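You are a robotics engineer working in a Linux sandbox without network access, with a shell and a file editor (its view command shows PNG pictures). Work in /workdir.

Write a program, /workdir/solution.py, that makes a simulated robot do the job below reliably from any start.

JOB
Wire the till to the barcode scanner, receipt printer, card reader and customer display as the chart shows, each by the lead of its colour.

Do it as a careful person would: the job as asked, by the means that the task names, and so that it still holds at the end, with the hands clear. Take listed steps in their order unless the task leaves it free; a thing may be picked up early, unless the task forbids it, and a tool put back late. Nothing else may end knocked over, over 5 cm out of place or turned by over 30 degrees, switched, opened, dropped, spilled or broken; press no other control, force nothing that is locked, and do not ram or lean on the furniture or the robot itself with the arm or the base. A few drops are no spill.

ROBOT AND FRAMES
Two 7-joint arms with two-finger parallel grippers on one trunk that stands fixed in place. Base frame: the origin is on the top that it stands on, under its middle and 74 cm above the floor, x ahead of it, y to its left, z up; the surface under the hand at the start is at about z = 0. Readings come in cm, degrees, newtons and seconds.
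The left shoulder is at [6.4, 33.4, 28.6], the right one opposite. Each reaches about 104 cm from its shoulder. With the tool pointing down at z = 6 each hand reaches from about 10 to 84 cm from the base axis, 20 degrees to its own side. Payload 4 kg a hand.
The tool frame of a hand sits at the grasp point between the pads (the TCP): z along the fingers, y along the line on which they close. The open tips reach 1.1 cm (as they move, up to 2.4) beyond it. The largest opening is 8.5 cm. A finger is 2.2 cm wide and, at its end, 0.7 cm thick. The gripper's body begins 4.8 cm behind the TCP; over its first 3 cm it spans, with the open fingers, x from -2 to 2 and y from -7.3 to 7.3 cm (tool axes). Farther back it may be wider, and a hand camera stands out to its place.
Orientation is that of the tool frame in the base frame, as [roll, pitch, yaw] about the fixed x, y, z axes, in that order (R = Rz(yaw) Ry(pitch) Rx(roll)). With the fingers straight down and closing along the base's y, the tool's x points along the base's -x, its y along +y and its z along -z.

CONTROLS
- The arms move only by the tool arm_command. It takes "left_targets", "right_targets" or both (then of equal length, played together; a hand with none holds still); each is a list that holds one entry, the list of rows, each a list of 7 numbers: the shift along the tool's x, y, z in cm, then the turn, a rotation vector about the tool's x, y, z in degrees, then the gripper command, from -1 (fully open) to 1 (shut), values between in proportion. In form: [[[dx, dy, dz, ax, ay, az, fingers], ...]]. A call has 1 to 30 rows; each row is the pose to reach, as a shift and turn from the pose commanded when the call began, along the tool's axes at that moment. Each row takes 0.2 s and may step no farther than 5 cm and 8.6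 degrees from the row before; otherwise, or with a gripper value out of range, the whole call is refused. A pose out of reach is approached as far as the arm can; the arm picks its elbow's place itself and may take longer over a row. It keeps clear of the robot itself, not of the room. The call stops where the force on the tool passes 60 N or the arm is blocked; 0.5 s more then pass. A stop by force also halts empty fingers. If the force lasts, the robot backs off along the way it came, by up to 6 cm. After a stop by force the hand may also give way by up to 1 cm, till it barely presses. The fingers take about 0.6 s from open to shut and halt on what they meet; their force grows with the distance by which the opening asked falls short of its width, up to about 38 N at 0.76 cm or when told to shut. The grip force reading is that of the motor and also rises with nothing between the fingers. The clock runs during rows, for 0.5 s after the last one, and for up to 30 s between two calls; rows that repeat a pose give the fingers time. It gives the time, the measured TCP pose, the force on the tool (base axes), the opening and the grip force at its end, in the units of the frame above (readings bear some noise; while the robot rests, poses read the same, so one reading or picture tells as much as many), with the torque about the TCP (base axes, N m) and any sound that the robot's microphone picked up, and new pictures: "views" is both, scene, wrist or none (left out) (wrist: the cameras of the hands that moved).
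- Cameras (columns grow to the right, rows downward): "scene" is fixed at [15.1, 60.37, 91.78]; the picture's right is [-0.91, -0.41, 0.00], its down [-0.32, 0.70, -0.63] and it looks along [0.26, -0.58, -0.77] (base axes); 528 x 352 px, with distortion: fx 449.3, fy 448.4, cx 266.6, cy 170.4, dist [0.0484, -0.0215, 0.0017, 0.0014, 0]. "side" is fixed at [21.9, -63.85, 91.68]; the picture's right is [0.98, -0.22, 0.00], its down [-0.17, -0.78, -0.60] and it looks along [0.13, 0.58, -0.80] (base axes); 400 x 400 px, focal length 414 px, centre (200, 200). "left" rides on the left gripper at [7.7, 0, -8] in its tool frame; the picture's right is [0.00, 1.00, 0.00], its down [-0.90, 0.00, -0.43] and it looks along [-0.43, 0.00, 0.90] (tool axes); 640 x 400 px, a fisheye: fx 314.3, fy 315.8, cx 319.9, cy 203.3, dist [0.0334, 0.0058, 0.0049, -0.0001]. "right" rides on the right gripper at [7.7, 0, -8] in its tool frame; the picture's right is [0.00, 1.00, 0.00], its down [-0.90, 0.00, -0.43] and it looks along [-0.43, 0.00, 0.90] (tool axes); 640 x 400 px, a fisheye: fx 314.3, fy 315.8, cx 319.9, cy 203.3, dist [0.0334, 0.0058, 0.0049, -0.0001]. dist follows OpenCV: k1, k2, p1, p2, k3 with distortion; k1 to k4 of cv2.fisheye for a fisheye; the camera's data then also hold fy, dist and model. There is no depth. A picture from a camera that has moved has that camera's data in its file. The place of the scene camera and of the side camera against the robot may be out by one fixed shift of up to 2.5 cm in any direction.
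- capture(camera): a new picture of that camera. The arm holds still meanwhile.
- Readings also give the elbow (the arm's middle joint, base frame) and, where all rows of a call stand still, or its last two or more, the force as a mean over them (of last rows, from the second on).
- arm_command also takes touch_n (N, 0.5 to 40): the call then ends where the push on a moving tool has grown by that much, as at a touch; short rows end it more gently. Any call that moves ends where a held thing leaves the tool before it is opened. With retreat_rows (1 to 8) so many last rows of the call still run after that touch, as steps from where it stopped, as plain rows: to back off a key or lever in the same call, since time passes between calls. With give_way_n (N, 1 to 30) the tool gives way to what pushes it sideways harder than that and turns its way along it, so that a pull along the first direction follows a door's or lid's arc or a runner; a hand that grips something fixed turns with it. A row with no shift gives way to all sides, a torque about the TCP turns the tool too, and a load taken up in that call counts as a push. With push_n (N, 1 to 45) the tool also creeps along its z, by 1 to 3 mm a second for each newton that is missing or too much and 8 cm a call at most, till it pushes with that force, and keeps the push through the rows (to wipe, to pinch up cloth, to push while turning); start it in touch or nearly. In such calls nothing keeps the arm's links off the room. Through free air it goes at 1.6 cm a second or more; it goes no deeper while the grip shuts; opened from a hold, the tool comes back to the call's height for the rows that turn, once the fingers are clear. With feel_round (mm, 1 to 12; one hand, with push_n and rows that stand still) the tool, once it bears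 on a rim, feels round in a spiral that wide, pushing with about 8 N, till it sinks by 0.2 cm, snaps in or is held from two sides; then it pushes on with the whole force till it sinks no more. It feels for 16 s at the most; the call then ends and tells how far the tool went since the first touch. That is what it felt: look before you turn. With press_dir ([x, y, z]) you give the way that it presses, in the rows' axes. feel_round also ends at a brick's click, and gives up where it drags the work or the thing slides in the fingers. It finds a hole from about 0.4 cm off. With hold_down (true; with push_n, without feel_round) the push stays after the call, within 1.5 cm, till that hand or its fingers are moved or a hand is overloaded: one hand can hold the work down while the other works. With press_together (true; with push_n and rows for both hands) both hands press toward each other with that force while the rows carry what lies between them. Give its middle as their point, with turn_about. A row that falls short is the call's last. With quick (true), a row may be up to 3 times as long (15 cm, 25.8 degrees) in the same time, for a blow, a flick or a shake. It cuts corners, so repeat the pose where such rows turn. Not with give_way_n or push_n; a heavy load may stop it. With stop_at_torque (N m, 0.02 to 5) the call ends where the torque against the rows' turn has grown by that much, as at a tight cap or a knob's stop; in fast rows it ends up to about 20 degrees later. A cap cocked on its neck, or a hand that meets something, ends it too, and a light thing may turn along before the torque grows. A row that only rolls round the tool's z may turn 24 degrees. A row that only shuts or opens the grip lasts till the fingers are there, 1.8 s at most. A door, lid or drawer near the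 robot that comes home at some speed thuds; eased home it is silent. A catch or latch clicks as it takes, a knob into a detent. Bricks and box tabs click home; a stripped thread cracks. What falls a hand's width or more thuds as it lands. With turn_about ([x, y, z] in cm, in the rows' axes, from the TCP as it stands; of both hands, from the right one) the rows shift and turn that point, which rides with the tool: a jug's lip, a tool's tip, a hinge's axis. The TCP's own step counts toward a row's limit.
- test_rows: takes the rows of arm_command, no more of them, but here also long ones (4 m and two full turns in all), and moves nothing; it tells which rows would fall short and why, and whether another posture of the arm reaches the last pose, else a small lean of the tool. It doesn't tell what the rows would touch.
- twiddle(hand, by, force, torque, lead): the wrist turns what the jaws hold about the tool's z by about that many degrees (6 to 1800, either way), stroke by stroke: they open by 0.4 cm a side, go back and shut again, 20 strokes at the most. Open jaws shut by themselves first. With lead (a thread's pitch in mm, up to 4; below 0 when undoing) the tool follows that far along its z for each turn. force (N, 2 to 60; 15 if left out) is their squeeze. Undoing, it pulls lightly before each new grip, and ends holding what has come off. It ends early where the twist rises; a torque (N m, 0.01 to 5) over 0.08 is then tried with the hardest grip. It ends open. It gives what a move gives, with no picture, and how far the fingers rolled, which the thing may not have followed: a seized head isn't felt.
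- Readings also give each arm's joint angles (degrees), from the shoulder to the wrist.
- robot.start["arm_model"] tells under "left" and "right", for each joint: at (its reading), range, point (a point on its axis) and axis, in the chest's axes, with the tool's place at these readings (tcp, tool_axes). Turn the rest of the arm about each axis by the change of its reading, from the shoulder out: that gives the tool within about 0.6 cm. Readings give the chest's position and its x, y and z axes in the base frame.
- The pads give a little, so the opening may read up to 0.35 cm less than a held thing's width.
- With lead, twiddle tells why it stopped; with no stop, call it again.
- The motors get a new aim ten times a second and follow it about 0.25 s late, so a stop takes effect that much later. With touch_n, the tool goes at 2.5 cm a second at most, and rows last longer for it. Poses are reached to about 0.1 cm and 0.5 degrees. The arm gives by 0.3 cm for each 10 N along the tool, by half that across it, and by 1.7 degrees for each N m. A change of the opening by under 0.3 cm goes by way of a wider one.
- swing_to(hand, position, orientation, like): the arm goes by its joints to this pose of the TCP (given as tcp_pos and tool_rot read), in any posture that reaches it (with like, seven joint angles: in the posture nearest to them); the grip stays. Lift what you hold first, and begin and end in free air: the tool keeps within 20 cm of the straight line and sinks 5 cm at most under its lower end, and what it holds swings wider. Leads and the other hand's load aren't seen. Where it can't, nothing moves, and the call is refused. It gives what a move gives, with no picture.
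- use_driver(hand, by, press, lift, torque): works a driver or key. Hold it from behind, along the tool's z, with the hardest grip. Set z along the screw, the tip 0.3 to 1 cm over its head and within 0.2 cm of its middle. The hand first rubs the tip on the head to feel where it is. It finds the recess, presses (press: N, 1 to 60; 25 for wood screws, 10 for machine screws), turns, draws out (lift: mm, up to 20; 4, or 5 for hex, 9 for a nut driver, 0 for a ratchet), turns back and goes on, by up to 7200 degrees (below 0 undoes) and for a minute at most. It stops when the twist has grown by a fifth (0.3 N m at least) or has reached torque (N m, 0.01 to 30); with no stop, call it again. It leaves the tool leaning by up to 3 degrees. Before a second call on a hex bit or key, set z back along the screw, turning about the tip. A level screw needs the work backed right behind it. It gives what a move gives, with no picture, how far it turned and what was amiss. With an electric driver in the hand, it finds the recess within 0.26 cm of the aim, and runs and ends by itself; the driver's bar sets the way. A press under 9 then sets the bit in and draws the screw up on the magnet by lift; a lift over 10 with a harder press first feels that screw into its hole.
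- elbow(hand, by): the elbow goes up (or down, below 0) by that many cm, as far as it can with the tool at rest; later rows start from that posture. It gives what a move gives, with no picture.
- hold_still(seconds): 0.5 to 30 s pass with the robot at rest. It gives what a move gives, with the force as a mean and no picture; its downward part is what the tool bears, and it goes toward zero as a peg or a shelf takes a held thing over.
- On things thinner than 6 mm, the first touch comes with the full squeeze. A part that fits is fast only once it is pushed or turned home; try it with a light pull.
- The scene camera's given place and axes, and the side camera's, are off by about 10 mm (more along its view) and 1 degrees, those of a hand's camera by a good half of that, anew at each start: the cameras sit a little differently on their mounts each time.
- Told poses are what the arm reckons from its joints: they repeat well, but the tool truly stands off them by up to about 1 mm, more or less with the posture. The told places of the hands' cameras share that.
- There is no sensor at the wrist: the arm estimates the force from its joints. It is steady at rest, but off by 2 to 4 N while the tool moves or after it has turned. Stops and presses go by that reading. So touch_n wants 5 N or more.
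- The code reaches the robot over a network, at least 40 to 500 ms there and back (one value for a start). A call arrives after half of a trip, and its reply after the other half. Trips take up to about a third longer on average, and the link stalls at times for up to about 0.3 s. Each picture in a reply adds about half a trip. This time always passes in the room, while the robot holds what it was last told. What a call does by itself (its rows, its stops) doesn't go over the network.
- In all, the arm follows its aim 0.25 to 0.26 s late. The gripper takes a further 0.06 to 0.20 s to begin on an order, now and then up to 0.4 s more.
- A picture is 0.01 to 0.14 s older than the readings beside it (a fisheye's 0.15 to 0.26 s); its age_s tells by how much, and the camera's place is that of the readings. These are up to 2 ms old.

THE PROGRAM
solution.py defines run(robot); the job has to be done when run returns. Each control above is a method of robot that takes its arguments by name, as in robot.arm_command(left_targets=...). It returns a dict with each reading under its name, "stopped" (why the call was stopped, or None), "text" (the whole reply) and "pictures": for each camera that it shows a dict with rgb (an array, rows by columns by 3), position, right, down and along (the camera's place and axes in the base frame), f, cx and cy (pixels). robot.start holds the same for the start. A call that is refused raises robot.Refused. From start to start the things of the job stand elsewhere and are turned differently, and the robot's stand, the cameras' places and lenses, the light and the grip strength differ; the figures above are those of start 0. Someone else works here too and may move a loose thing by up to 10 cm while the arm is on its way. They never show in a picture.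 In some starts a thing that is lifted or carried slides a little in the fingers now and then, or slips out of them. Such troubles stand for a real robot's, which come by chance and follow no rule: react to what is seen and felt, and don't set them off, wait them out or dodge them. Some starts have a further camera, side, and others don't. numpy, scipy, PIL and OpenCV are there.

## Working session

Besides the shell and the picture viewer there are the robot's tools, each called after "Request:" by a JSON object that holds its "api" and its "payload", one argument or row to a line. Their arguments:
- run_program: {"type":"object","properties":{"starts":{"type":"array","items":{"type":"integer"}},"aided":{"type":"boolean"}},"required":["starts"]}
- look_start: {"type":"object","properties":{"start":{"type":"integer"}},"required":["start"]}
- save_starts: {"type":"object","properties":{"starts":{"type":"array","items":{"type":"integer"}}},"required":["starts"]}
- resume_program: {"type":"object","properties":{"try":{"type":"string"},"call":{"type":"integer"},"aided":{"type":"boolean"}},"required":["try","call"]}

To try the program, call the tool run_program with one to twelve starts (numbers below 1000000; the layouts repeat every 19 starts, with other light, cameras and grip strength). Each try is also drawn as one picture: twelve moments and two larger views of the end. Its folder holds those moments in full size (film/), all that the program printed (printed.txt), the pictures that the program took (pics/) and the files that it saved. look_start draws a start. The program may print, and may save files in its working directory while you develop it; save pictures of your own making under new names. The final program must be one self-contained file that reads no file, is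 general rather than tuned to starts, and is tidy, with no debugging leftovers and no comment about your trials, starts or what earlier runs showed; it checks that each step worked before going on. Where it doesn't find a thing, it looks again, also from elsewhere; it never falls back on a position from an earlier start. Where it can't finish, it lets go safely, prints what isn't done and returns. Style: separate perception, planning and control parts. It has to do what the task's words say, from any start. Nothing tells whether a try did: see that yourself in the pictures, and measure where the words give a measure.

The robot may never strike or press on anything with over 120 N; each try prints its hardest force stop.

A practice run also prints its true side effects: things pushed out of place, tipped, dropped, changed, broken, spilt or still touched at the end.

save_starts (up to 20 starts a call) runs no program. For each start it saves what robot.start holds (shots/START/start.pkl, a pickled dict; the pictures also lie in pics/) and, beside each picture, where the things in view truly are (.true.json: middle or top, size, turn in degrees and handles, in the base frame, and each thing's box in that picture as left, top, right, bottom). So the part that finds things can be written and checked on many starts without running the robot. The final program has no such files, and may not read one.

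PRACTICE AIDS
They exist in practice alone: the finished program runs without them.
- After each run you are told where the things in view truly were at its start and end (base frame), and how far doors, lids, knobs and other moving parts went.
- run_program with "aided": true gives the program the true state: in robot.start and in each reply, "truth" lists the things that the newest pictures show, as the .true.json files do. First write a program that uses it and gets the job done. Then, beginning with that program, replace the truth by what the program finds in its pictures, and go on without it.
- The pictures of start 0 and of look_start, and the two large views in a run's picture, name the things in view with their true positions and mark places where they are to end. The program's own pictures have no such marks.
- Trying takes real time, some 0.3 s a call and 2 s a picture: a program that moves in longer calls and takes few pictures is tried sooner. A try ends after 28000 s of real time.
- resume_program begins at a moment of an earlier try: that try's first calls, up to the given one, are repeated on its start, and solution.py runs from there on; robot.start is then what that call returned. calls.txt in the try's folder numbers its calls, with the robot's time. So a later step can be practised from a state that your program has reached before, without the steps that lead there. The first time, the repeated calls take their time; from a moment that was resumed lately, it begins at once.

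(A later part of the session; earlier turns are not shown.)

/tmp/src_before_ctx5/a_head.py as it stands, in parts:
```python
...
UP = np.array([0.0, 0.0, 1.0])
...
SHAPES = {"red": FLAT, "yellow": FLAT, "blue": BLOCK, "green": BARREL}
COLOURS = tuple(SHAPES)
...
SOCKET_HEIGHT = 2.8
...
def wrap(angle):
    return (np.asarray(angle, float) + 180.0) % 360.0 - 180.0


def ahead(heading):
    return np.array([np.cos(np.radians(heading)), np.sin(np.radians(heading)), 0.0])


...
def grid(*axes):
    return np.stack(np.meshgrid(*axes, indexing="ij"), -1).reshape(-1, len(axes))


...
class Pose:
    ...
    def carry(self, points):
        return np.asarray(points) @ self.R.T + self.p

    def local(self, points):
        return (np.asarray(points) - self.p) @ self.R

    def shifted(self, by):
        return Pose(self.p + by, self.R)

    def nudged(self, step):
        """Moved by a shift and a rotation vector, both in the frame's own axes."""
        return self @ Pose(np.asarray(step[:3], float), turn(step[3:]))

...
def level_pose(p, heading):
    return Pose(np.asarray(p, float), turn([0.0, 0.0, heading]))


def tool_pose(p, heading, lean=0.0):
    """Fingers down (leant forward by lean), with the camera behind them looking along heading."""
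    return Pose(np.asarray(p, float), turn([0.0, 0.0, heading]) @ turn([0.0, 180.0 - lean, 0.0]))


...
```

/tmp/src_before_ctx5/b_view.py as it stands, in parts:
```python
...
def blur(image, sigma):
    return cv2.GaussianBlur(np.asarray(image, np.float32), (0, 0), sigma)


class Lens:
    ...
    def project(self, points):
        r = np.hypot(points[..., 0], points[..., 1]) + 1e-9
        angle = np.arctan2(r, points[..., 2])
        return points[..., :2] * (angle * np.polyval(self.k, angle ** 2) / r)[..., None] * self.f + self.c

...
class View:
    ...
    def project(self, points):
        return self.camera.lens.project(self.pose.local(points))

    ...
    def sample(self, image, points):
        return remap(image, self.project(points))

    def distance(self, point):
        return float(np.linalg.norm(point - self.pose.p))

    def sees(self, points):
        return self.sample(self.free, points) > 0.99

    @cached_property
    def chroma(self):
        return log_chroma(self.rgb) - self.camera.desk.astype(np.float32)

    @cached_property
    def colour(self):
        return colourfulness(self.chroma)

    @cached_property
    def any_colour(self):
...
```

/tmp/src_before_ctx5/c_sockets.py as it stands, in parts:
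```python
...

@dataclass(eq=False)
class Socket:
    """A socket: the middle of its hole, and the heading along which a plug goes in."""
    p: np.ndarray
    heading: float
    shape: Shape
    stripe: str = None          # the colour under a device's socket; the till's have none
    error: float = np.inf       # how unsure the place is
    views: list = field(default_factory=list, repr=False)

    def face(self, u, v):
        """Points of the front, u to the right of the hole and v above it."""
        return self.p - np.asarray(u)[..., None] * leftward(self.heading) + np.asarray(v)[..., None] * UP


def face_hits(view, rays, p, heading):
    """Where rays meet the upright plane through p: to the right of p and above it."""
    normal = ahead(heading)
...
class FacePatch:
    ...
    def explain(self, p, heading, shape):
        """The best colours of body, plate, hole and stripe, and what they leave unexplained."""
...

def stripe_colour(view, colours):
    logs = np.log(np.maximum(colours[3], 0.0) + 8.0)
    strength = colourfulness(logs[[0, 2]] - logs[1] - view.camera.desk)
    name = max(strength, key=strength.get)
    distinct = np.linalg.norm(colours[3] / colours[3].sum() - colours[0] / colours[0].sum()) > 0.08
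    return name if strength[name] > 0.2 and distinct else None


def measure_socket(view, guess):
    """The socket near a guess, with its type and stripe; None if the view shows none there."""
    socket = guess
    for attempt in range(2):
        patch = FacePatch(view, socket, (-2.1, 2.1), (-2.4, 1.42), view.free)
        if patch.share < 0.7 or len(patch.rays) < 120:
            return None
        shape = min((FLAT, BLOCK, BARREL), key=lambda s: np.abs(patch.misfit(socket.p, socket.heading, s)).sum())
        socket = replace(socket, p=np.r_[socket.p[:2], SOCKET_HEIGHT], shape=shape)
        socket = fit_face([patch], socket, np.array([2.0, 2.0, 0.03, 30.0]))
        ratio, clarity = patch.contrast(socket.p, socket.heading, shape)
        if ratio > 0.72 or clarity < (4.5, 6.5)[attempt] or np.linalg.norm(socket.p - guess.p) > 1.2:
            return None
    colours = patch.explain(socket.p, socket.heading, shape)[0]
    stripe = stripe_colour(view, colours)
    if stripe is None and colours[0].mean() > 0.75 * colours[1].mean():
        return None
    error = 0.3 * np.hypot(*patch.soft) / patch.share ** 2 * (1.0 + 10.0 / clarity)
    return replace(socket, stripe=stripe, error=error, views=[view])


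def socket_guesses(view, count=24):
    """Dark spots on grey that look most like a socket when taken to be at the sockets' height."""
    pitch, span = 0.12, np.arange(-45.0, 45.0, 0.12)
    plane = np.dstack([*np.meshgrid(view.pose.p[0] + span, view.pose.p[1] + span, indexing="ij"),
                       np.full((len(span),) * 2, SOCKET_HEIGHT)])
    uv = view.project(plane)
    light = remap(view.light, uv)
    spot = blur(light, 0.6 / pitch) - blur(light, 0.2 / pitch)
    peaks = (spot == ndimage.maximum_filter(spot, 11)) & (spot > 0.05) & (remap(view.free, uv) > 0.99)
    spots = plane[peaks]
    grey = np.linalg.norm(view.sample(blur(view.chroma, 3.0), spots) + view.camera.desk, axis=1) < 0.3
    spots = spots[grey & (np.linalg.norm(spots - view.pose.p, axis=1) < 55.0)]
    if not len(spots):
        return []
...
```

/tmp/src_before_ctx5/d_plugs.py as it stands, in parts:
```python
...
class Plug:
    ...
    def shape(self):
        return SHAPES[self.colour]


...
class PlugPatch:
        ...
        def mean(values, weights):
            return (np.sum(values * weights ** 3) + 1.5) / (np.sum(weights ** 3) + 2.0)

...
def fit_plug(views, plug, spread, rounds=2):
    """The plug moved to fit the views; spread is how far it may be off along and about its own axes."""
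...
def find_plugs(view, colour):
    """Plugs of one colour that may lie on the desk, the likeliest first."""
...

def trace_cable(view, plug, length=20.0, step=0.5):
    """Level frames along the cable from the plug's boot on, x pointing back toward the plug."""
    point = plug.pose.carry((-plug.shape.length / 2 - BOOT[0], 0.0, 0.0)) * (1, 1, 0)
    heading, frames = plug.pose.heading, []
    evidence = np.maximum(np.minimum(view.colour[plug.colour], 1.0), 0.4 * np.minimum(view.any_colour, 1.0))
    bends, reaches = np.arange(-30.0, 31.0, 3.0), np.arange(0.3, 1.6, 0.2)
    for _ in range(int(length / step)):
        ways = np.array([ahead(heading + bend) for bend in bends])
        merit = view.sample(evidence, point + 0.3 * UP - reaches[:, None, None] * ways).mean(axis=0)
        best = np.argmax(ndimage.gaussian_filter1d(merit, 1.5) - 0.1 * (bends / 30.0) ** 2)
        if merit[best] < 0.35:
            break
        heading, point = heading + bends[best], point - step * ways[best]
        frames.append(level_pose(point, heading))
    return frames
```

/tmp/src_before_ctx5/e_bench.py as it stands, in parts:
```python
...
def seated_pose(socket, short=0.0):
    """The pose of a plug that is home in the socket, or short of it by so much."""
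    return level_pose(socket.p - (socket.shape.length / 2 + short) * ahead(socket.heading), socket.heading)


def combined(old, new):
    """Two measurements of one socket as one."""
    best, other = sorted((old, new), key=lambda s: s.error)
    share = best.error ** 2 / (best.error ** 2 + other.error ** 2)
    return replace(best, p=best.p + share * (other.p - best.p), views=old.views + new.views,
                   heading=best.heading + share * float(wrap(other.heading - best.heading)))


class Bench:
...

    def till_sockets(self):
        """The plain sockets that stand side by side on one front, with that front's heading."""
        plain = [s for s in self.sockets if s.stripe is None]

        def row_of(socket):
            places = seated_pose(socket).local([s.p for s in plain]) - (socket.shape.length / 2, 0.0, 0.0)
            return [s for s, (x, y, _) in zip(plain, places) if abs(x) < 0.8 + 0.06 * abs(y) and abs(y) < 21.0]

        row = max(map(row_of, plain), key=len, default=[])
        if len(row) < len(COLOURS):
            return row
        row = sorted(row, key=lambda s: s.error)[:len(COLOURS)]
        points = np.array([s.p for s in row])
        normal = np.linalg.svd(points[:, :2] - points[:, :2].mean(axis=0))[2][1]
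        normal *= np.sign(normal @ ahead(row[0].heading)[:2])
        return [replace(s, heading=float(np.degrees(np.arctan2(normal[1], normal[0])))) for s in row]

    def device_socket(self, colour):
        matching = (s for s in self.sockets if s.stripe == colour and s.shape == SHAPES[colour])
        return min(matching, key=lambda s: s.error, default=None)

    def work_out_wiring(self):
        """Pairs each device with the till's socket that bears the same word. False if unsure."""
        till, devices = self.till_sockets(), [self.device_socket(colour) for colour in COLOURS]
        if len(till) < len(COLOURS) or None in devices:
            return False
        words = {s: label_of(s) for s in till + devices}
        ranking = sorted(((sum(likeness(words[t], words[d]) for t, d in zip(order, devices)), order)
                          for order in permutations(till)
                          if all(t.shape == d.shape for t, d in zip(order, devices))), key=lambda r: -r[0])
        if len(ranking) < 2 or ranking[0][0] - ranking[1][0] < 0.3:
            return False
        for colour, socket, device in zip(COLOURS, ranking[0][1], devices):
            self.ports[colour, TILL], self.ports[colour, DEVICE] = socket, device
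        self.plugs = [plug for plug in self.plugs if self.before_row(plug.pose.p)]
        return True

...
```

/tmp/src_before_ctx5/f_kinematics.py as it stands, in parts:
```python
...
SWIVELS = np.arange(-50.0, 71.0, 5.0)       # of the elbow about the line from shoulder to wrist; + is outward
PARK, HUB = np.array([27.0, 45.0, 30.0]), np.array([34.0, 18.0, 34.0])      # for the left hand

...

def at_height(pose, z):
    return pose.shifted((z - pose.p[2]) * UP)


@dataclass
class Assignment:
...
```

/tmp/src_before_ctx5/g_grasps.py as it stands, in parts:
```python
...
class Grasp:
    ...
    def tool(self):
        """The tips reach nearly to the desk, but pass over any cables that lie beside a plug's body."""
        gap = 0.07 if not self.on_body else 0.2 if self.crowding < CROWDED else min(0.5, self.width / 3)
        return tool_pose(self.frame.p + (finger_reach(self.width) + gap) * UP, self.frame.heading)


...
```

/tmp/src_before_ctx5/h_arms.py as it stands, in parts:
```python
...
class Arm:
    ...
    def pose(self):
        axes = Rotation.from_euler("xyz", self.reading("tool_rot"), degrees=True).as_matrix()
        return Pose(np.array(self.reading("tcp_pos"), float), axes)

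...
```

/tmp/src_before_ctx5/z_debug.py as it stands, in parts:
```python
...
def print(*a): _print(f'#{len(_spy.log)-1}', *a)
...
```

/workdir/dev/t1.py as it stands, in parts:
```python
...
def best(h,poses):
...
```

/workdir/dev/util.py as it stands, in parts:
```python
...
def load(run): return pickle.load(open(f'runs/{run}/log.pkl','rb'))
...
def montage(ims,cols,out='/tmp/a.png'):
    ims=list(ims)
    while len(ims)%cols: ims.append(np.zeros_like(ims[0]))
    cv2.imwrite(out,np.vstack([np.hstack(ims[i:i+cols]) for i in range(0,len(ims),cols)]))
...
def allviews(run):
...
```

```bash
cd /workdir && python - <<'E'
import re
def sub(f,a,b,n=1):
    s=open(f).read(); assert s.count(a)>=1,(f,a); assert n!=1 or s.count(a)==1,(f,a,s.count(a)); open(f,'w').write(s.replace(a,b))
f='src/c_sockets.py'
sub(f,'''    stripe: str = None          # the colour under a device's socket; the till's have none
    error: float = np.inf       # how unsure the place is
    views: list = field(default_factory=list, repr=False)
''','''    error: float = np.inf       # how unsure the place is
    tint: np.ndarray = None     # the chroma of the band under the socket against the body's
    views: list = field(default_factory=list, repr=False)

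    @property
    def stripe(self):
        """The colour under a device's socket; the till's have none."""
        strength, colour = max((self.tint @ TINTS[c], c) for c in COLOURS if SHAPES[c] == self.shape)
        return colour if strength > 0.22 else None
''')
sub(f,'''@dataclass(eq=False)
class Socket:''','''TINTS = {"red": (0.98, -0.2), "yellow": (0.16, -0.99), "blue": (-0.43, 0.9), "green": (-0.78, -0.62)}


@dataclass(eq=False)
class Socket:''')
s=open(f).read(); a=s.index('def stripe_colour'); b=s.index('def measure_socket'); open(f,'w').write(s[:a]+s[b:])
sub(f,'''    colours = patch.explain(socket.p, socket.heading, shape)[0]
    stripe = stripe_colour(view, colours)
    if stripe is None and colours[0].mean() > 0.75 * colours[1].mean():
        return None
    error = 0.3 * np.hypot(*patch.soft) / patch.share ** 2 * (1.0 + 10.0 / clarity)
    return replace(socket, stripe=stripe, error=error, views=[view])
''','''    body, plate, _, stripe = np.maximum(patch.explain(socket.p, socket.heading, shape)[0], 0.0)
    logs = np.log((stripe + 8.0) / (body + 8.0))
    error = 0.3 * np.hypot(*patch.soft) / patch.share ** 2 * (1.0 + 10.0 / clarity)
    socket = replace(socket, error=error, tint=logs[[0, 2]] - logs[1], views=[view])
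    return socket if socket.stripe or body.mean() < 0.75 * plate.mean() else None
''')
f='src/e_bench.py'
sub(f,'''    return replace(best, p=best.p + share * (other.p - best.p), views=old.views + new.views,
                   heading=best.heading + share * float(wrap(other.heading - best.heading)))
''','''    return replace(best, p=best.p + share * (other.p - best.p), views=old.views + new.views,
                   heading=best.heading + share * float(wrap(other.heading - best.heading)),
                   tint=np.average([old.tint, new.tint], axis=0, weights=[len(old.views), len(new.views)]))
''')
sub(f,'''        """The plain sockets that stand side by side on one front, with that front's heading."""
        plain = [s for s in self.sockets if s.stripe is None]

        def row_of(socket):
            places = seated_pose(socket).local([s.p for s in plain]) - (socket.shape.length / 2, 0.0, 0.0)
            return [s for s, (x, y, _) in zip(plain, places) if abs(x) < 0.8 + 0.06 * abs(y) and abs(y) < 21.0]

        row = max(map(row_of, plain), key=len, default=[])
''','''        """The sockets that stand close together on one front, with that front's heading."""
        close = [s for s in self.sockets if not self.stands_alone(s)]

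        def row_of(socket):
            places = seated_pose(socket).local([s.p for s in close]) - (socket.shape.length / 2, 0.0, 0.0)
            return [s for s, (x, y, _) in zip(close, places) if abs(x) < 0.8 + 0.06 * abs(y) and abs(y) < 21.0]

        row = max(map(row_of, close), key=len, default=[])
''')
sub(f,'''    def till_sockets(self):''','''    def stands_alone(self, socket):
        return all(other is socket or np.linalg.norm(other.p - socket.p) > 7.5 for other in self.sockets)

    def till_sockets(self):''')
sub(f,'''        matching = (s for s in self.sockets if s.stripe == colour and s.shape == SHAPES[colour])
        return min(matching, key=lambda s: s.error, default=None)
''','''        matching = (s for s in self.sockets if s.stripe == colour)
        return min(matching, key=lambda s: (not self.stands_alone(s), s.error), default=None)
''')
sub(f,'''        if len(till) < len(COLOURS) or None in devices:
            return False
''','''        if len(till) < len(COLOURS) or None in devices:
            return False
        if min(np.linalg.norm(t.p - d.p) for t, d in product(till, devices)) < 2.5:
            return False
''')
sub('src/f_kinematics.py','np.array([27.0, 45.0, 30.0]), np.array([34.0, 18.0, 34.0])','np.array([24.0, 58.0, 30.0]), np.array([34.0, 18.0, 34.0])')
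E
dev/build.sh; cat dev/tsurvey.py; ls shots | tr '\n' ' '; python - <<'E'
import json
T=json.load(open('/workdir/shots/6/pics/000_scene.true.json'))
T=T if isinstance(T,list) else T.get('things',T)
for t in T: print({k:v for k,v in t.items() if k in('name','centre','size','yaw','top')})
E
```

```text
from util import *
L,V=allviews(sys.argv[1]); b=Bench(); ims=[]
for i,v in V.items():
    if 0<i<=int(sys.argv[2]):
        b.note_sockets(v); print(i,b.work_out_wiring())
for s in b.sockets: print(s.p.round(2),round(s.heading,1),NM[s.shape],s.stripe,round(s.error,3),len(s.views))
till,dev=b.till_sockets(),[b.device_socket(c) for c in COLOURS]
print(len(till),[d is not None for d in dev])
for t in till: print(t.p.round(1),[d and round(likeness(label_of(t),label_of(d)),2) for d in dev])
montage([cv2.resize(np.clip(128+400*label_of(s),0,255).astype(np.uint8),None,fx=3,fy=3) for s in till+[d for d in dev if d]],4)
0 1 10 11 12 13 14 15 16 17 18 2 3 4 5 6 7 8 9 {'name': 'red lead', 'centre': [16.3, 5.9, 0.3]}
{'name': 'red plug', 'centre': [27.4, 18.5, 0.6], 'size': [1.7, 1.1, 4.7], 'yaw': -33.0}
{'name': 'red plug', 'centre': [23.4, 21.2, 0.6], 'size': [1.7, 1.1, 4.7], 'yaw': -33.0}
{'name': 'yellow lead', 'centre': [18.0, -5.0, 0.3]}
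{'name': 'yellow plug', 'centre': [30.0, 7.0, 0.6], 'size': [1.7, 1.1, 4.7], 'yaw': -33.0}
{'name': 'yellow plug', 'centre': [26.0, 9.6, 0.6], 'size': [1.7, 1.1, 4.7], 'yaw': -33.0}
{'name': 'blue lead', 'centre': [47.0, 37.3, 0.3]}
{'name': 'blue plug', 'centre': [32.6, 27.2, 0.7], 'size': [1.6, 1.4, 5.1], 'yaw': 116.0}
{'name': 'blue plug', 'centre': [31.8, 32.0, 0.7], 'size': [1.6, 1.4, 5.1], 'yaw': 130.0}
{'name': 'green lead', 'centre': [51.7, 35.0, 0.4]}
{'name': 'green plug', 'centre': [40.6, 22.5, 0.6], 'size': [1.2, 1.2, 4.8], 'yaw': 133.0}
{'name': 'green plug', 'centre': [37.6, 25.6, 0.6], 'size': [1.2, 1.2, 4.8], 'yaw': 125.0}
{'name': 'card reader', 'centre': [33.5, -5.0, 4.0], 'size': [9.5, 13.0, 8.0], 'yaw': -141.0}
{'name': 'till', 'centre': [48.5, 9.3, 9.7], 'size': [25.0, 13.0, 19.3], 'yaw': -134.0}
{'name': 'customer display', 'centre': [23.1, -15.5, 7.3], 'size': [10.5, 13.0, 14.5], 'yaw': -137.0}
{'name': 'receipt printer', 'centre': [63.1, 25.7, 4.7], 'size': [12.5, 13.0, 9.4], 'yaw': -139.0}
```

```bash
cd /workdir && python - <<'E'
def sub(f,a,b,n=1):
    s=open(f).read(); assert s.count(a)>=1,(f,a); assert n!=1 or s.count(a)==1,(f,a,s.count(a)); open(f,'w').write(s.replace(a,b))
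sub('src/b_view.py','''    @cached_property
    def chroma(self):''','''    def plane(self, z, reach, pitch):
        """A square grid of points at one height, round the place under the camera."""
        span = np.arange(-reach, reach, pitch)
        return (grid(span, span, [z]) + self.pose.p * (1, 1, 0)).reshape(len(span), len(span), 3)

    @cached_property
    def chroma(self):''')
sub('src/c_sockets.py','''    pitch, span = 0.12, np.arange(-45.0, 45.0, 0.12)
    plane = np.dstack([*np.meshgrid(view.pose.p[0] + span, view.pose.p[1] + span, indexing="ij"),
                       np.full((len(span),) * 2, SOCKET_HEIGHT)])
''','''    pitch = 0.12
    plane = view.plane(SOCKET_HEIGHT, 45.0, pitch)
''')
sub('src/d_plugs.py','''def trace_cable(view, plug''','''def roll_of(views, plug):
    """How far a plug lies rolled about its own axis, from -90 to 90."""
    def rolled(angle):
        height = np.abs(ahead(angle)[:2]) @ (plug.shape.height, plug.shape.width) / 2
        return replace(plug, pose=at_height(plug.pose, height).nudged([0, 0, 0, angle, 0, 0]))

    fits = [fit_plug(views, rolled(angle), (1.0, 1.0, 0.1, 20.0, 3.0, 20.0)) for angle in (0.0, -40.0, 40.0, 90.0)]
    best = max(fits, key=lambda fit: fit.score + 0.01 * (fit is fits[0]))
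    return float(np.degrees(np.arctan(best.pose.R[2, 1] / best.pose.R[2, 2])))


# ======================================================================================
# Perception: cables
# ======================================================================================

def cable_spots(view, colour):
    """Level frames about a centimetre apart on what shows of a cable, each twice, facing both ways."""
    plane = view.plane(0.3, 26.0, 0.1)
    flat = view.sample(np.minimum(view.colour[colour], 1.0) * view.free, plane)
    xx, xy, yy = (ndimage.gaussian_filter(flat, 2.0, order=order) for order in ((2, 0), (1, 1), (0, 2)))
    ridge = (np.hypot(xx - yy, 2 * xy) - np.abs(xx + yy) * (xx + yy > 0) * 2) * (blur(flat, 6.0) < 0.55) * (xx + yy < 0)
    spots = []
    while ridge.max() > 0.04:
        i, j = np.unravel_index(ridge.argmax(), ridge.shape)
        heading = np.degrees(np.arctan2(2 * xy[i, j], xx[i, j] - yy[i, j])) / 2
        spots += [level_pose(plane[i, j] * (1, 1, 0), heading + turned) for turned in (0.0, 180.0)]
        cv2.circle(ridge, (int(j), int(i)), 8, 0.0, -1)
    return spots


def trace_cable(view, plug''')
sub('src/f_kinematics.py','''def at_height(pose, z):
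    return pose.shifted((z - pose.p[2]) * UP)


''','')
sub('src/a_head.py','''def tool_pose(p, heading''','''def at_height(pose, z):
    return pose.shifted((z - pose.p[2]) * UP)


def tool_pose(p, heading''')
sub('src/d_plugs.py','''    ridge = (np.hypot(xx - yy, 2 * xy) - np.abs(xx + yy) * (xx + yy > 0) * 2) * (blur(flat, 6.0) < 0.55) * (xx + yy < 0)
''','''    ridge = np.minimum(np.hypot(xx - yy, 2 * xy), -xx - yy) * (blur(flat, 6.0) < 0.55)
''')
E
dev/build.sh; cat > dev/troll.py <<'E'
from util import *
from tdet import true_plugs
ims=[]
L,V=allviews('9s26'); ids=[i for i in V if i>=316][:14]
for a,b in zip(ids,ids[1:]):
    v=V[a]; P=[p for p in find_plugs(v,'blue') if p.pose.p[0]<38.5 and p.pose.p[1]>3]
    if P and v.tool.p[2]>17:
        t=time.time(); print(a,round(P[0].score,2),'one',round(roll_of([v],P[0])),'two',V[b].tool.p[2]<10 and round(roll_of([v,V[b]],P[0])),round(time.time()-t,1))
n=0
for i,v in V.items():
    if i<300 and abs(v.tool.p[2]-8.5)<0.3:
        u=V[max(k for k in V if k<i)]
        for c in('red','yellow','blue'):
            P=[p for p in find_plugs(v,c) if np.linalg.norm(p.pose.p[:2]-v.tool.p[:2])<1.6 and p.score>.6]
            if P: print('level',i,c,round(roll_of([u],P[0])),round(roll_of([u,v],P[0])))
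def show(v,c):
    im=(255*(v.rgb[...,::-1]/255)**.8).astype(np.uint8).copy(); t=time.time(); S=cable_spots(v,c); print(len(S)//2,round(time.time()-t,2))
    for f in S[::2]:
        uv=v.project(f.carry([(-.25,0,.3),(.25,0,.3)])); cv2.polylines(im,[(uv*16).astype(np.int32)],False,(255,255,255),1,cv2.LINE_AA,4)
    ims.append(im[::-1,::-1])
show(V[171],'green'); show(V[175],'green'); show(V[316],'blue'); show(V[175],'yellow')
L,V=allviews('9s27'); show(V[502],'blue'); show(V[574],'red')
montage(ims,2)
E
python dev/troll.py
```

```text
318 0.92 one -62 two 19 2.7
327 0.91 one 57 two 42 3.3
336 0.9 one 46 two False 0.6
348 0.89 one 60 two 42 2.9
357 0.9 one 63 two 43 3.3
366 0.9 one 61 two False 0.8
378 0.89 one 60 two 41 4.1
387 0.9 one 62 two 41 4.4
level 21 red -1 0
level 44 red -1 0
level 82 red 1 -1
level 103 yellow 0 0
level 124 yellow 58 0
level 268 blue -1 0
level 291 blue 0 0
36 0.14
63 0.13Traceback (most recent call last):
  File "/workdir/dev/troll.py", line 21, in <module>
    show(V[171],'green'); show(V[175],'green'); show(V[316],'blue'); show(V[175],'yellow')
                                                     ~^^^^^
KeyError: 316
```

View /tmp/a.png

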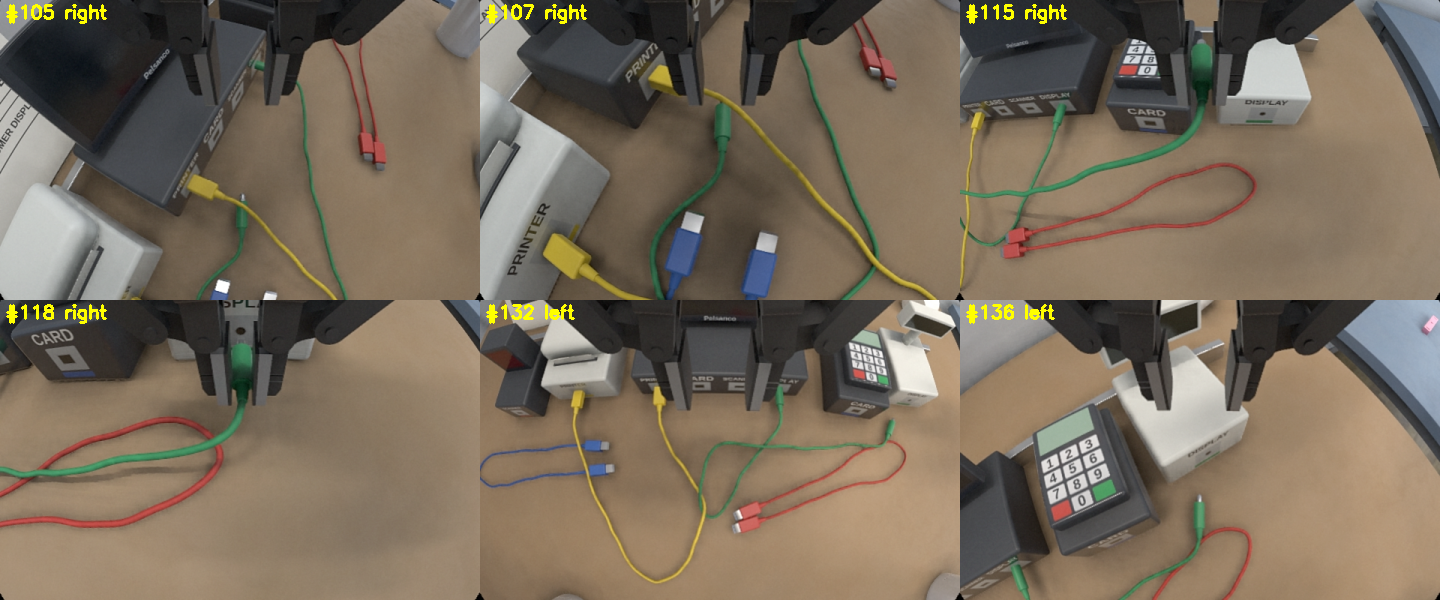

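```bash
cd /workdir && python - <<'E'
s=open('dev/troll.py').read()
a=s.index("for a,b in zip"); b=s.index("def show")
open('dev/tspots.py','w').write((s[:a]+s[b:]).replace("V[316]","V[318]"))
E
python dev/tspots.py
```

```text
36 0.1
63 0.09
69 0.09
64 0.08
49 0.08
40 0.08
```

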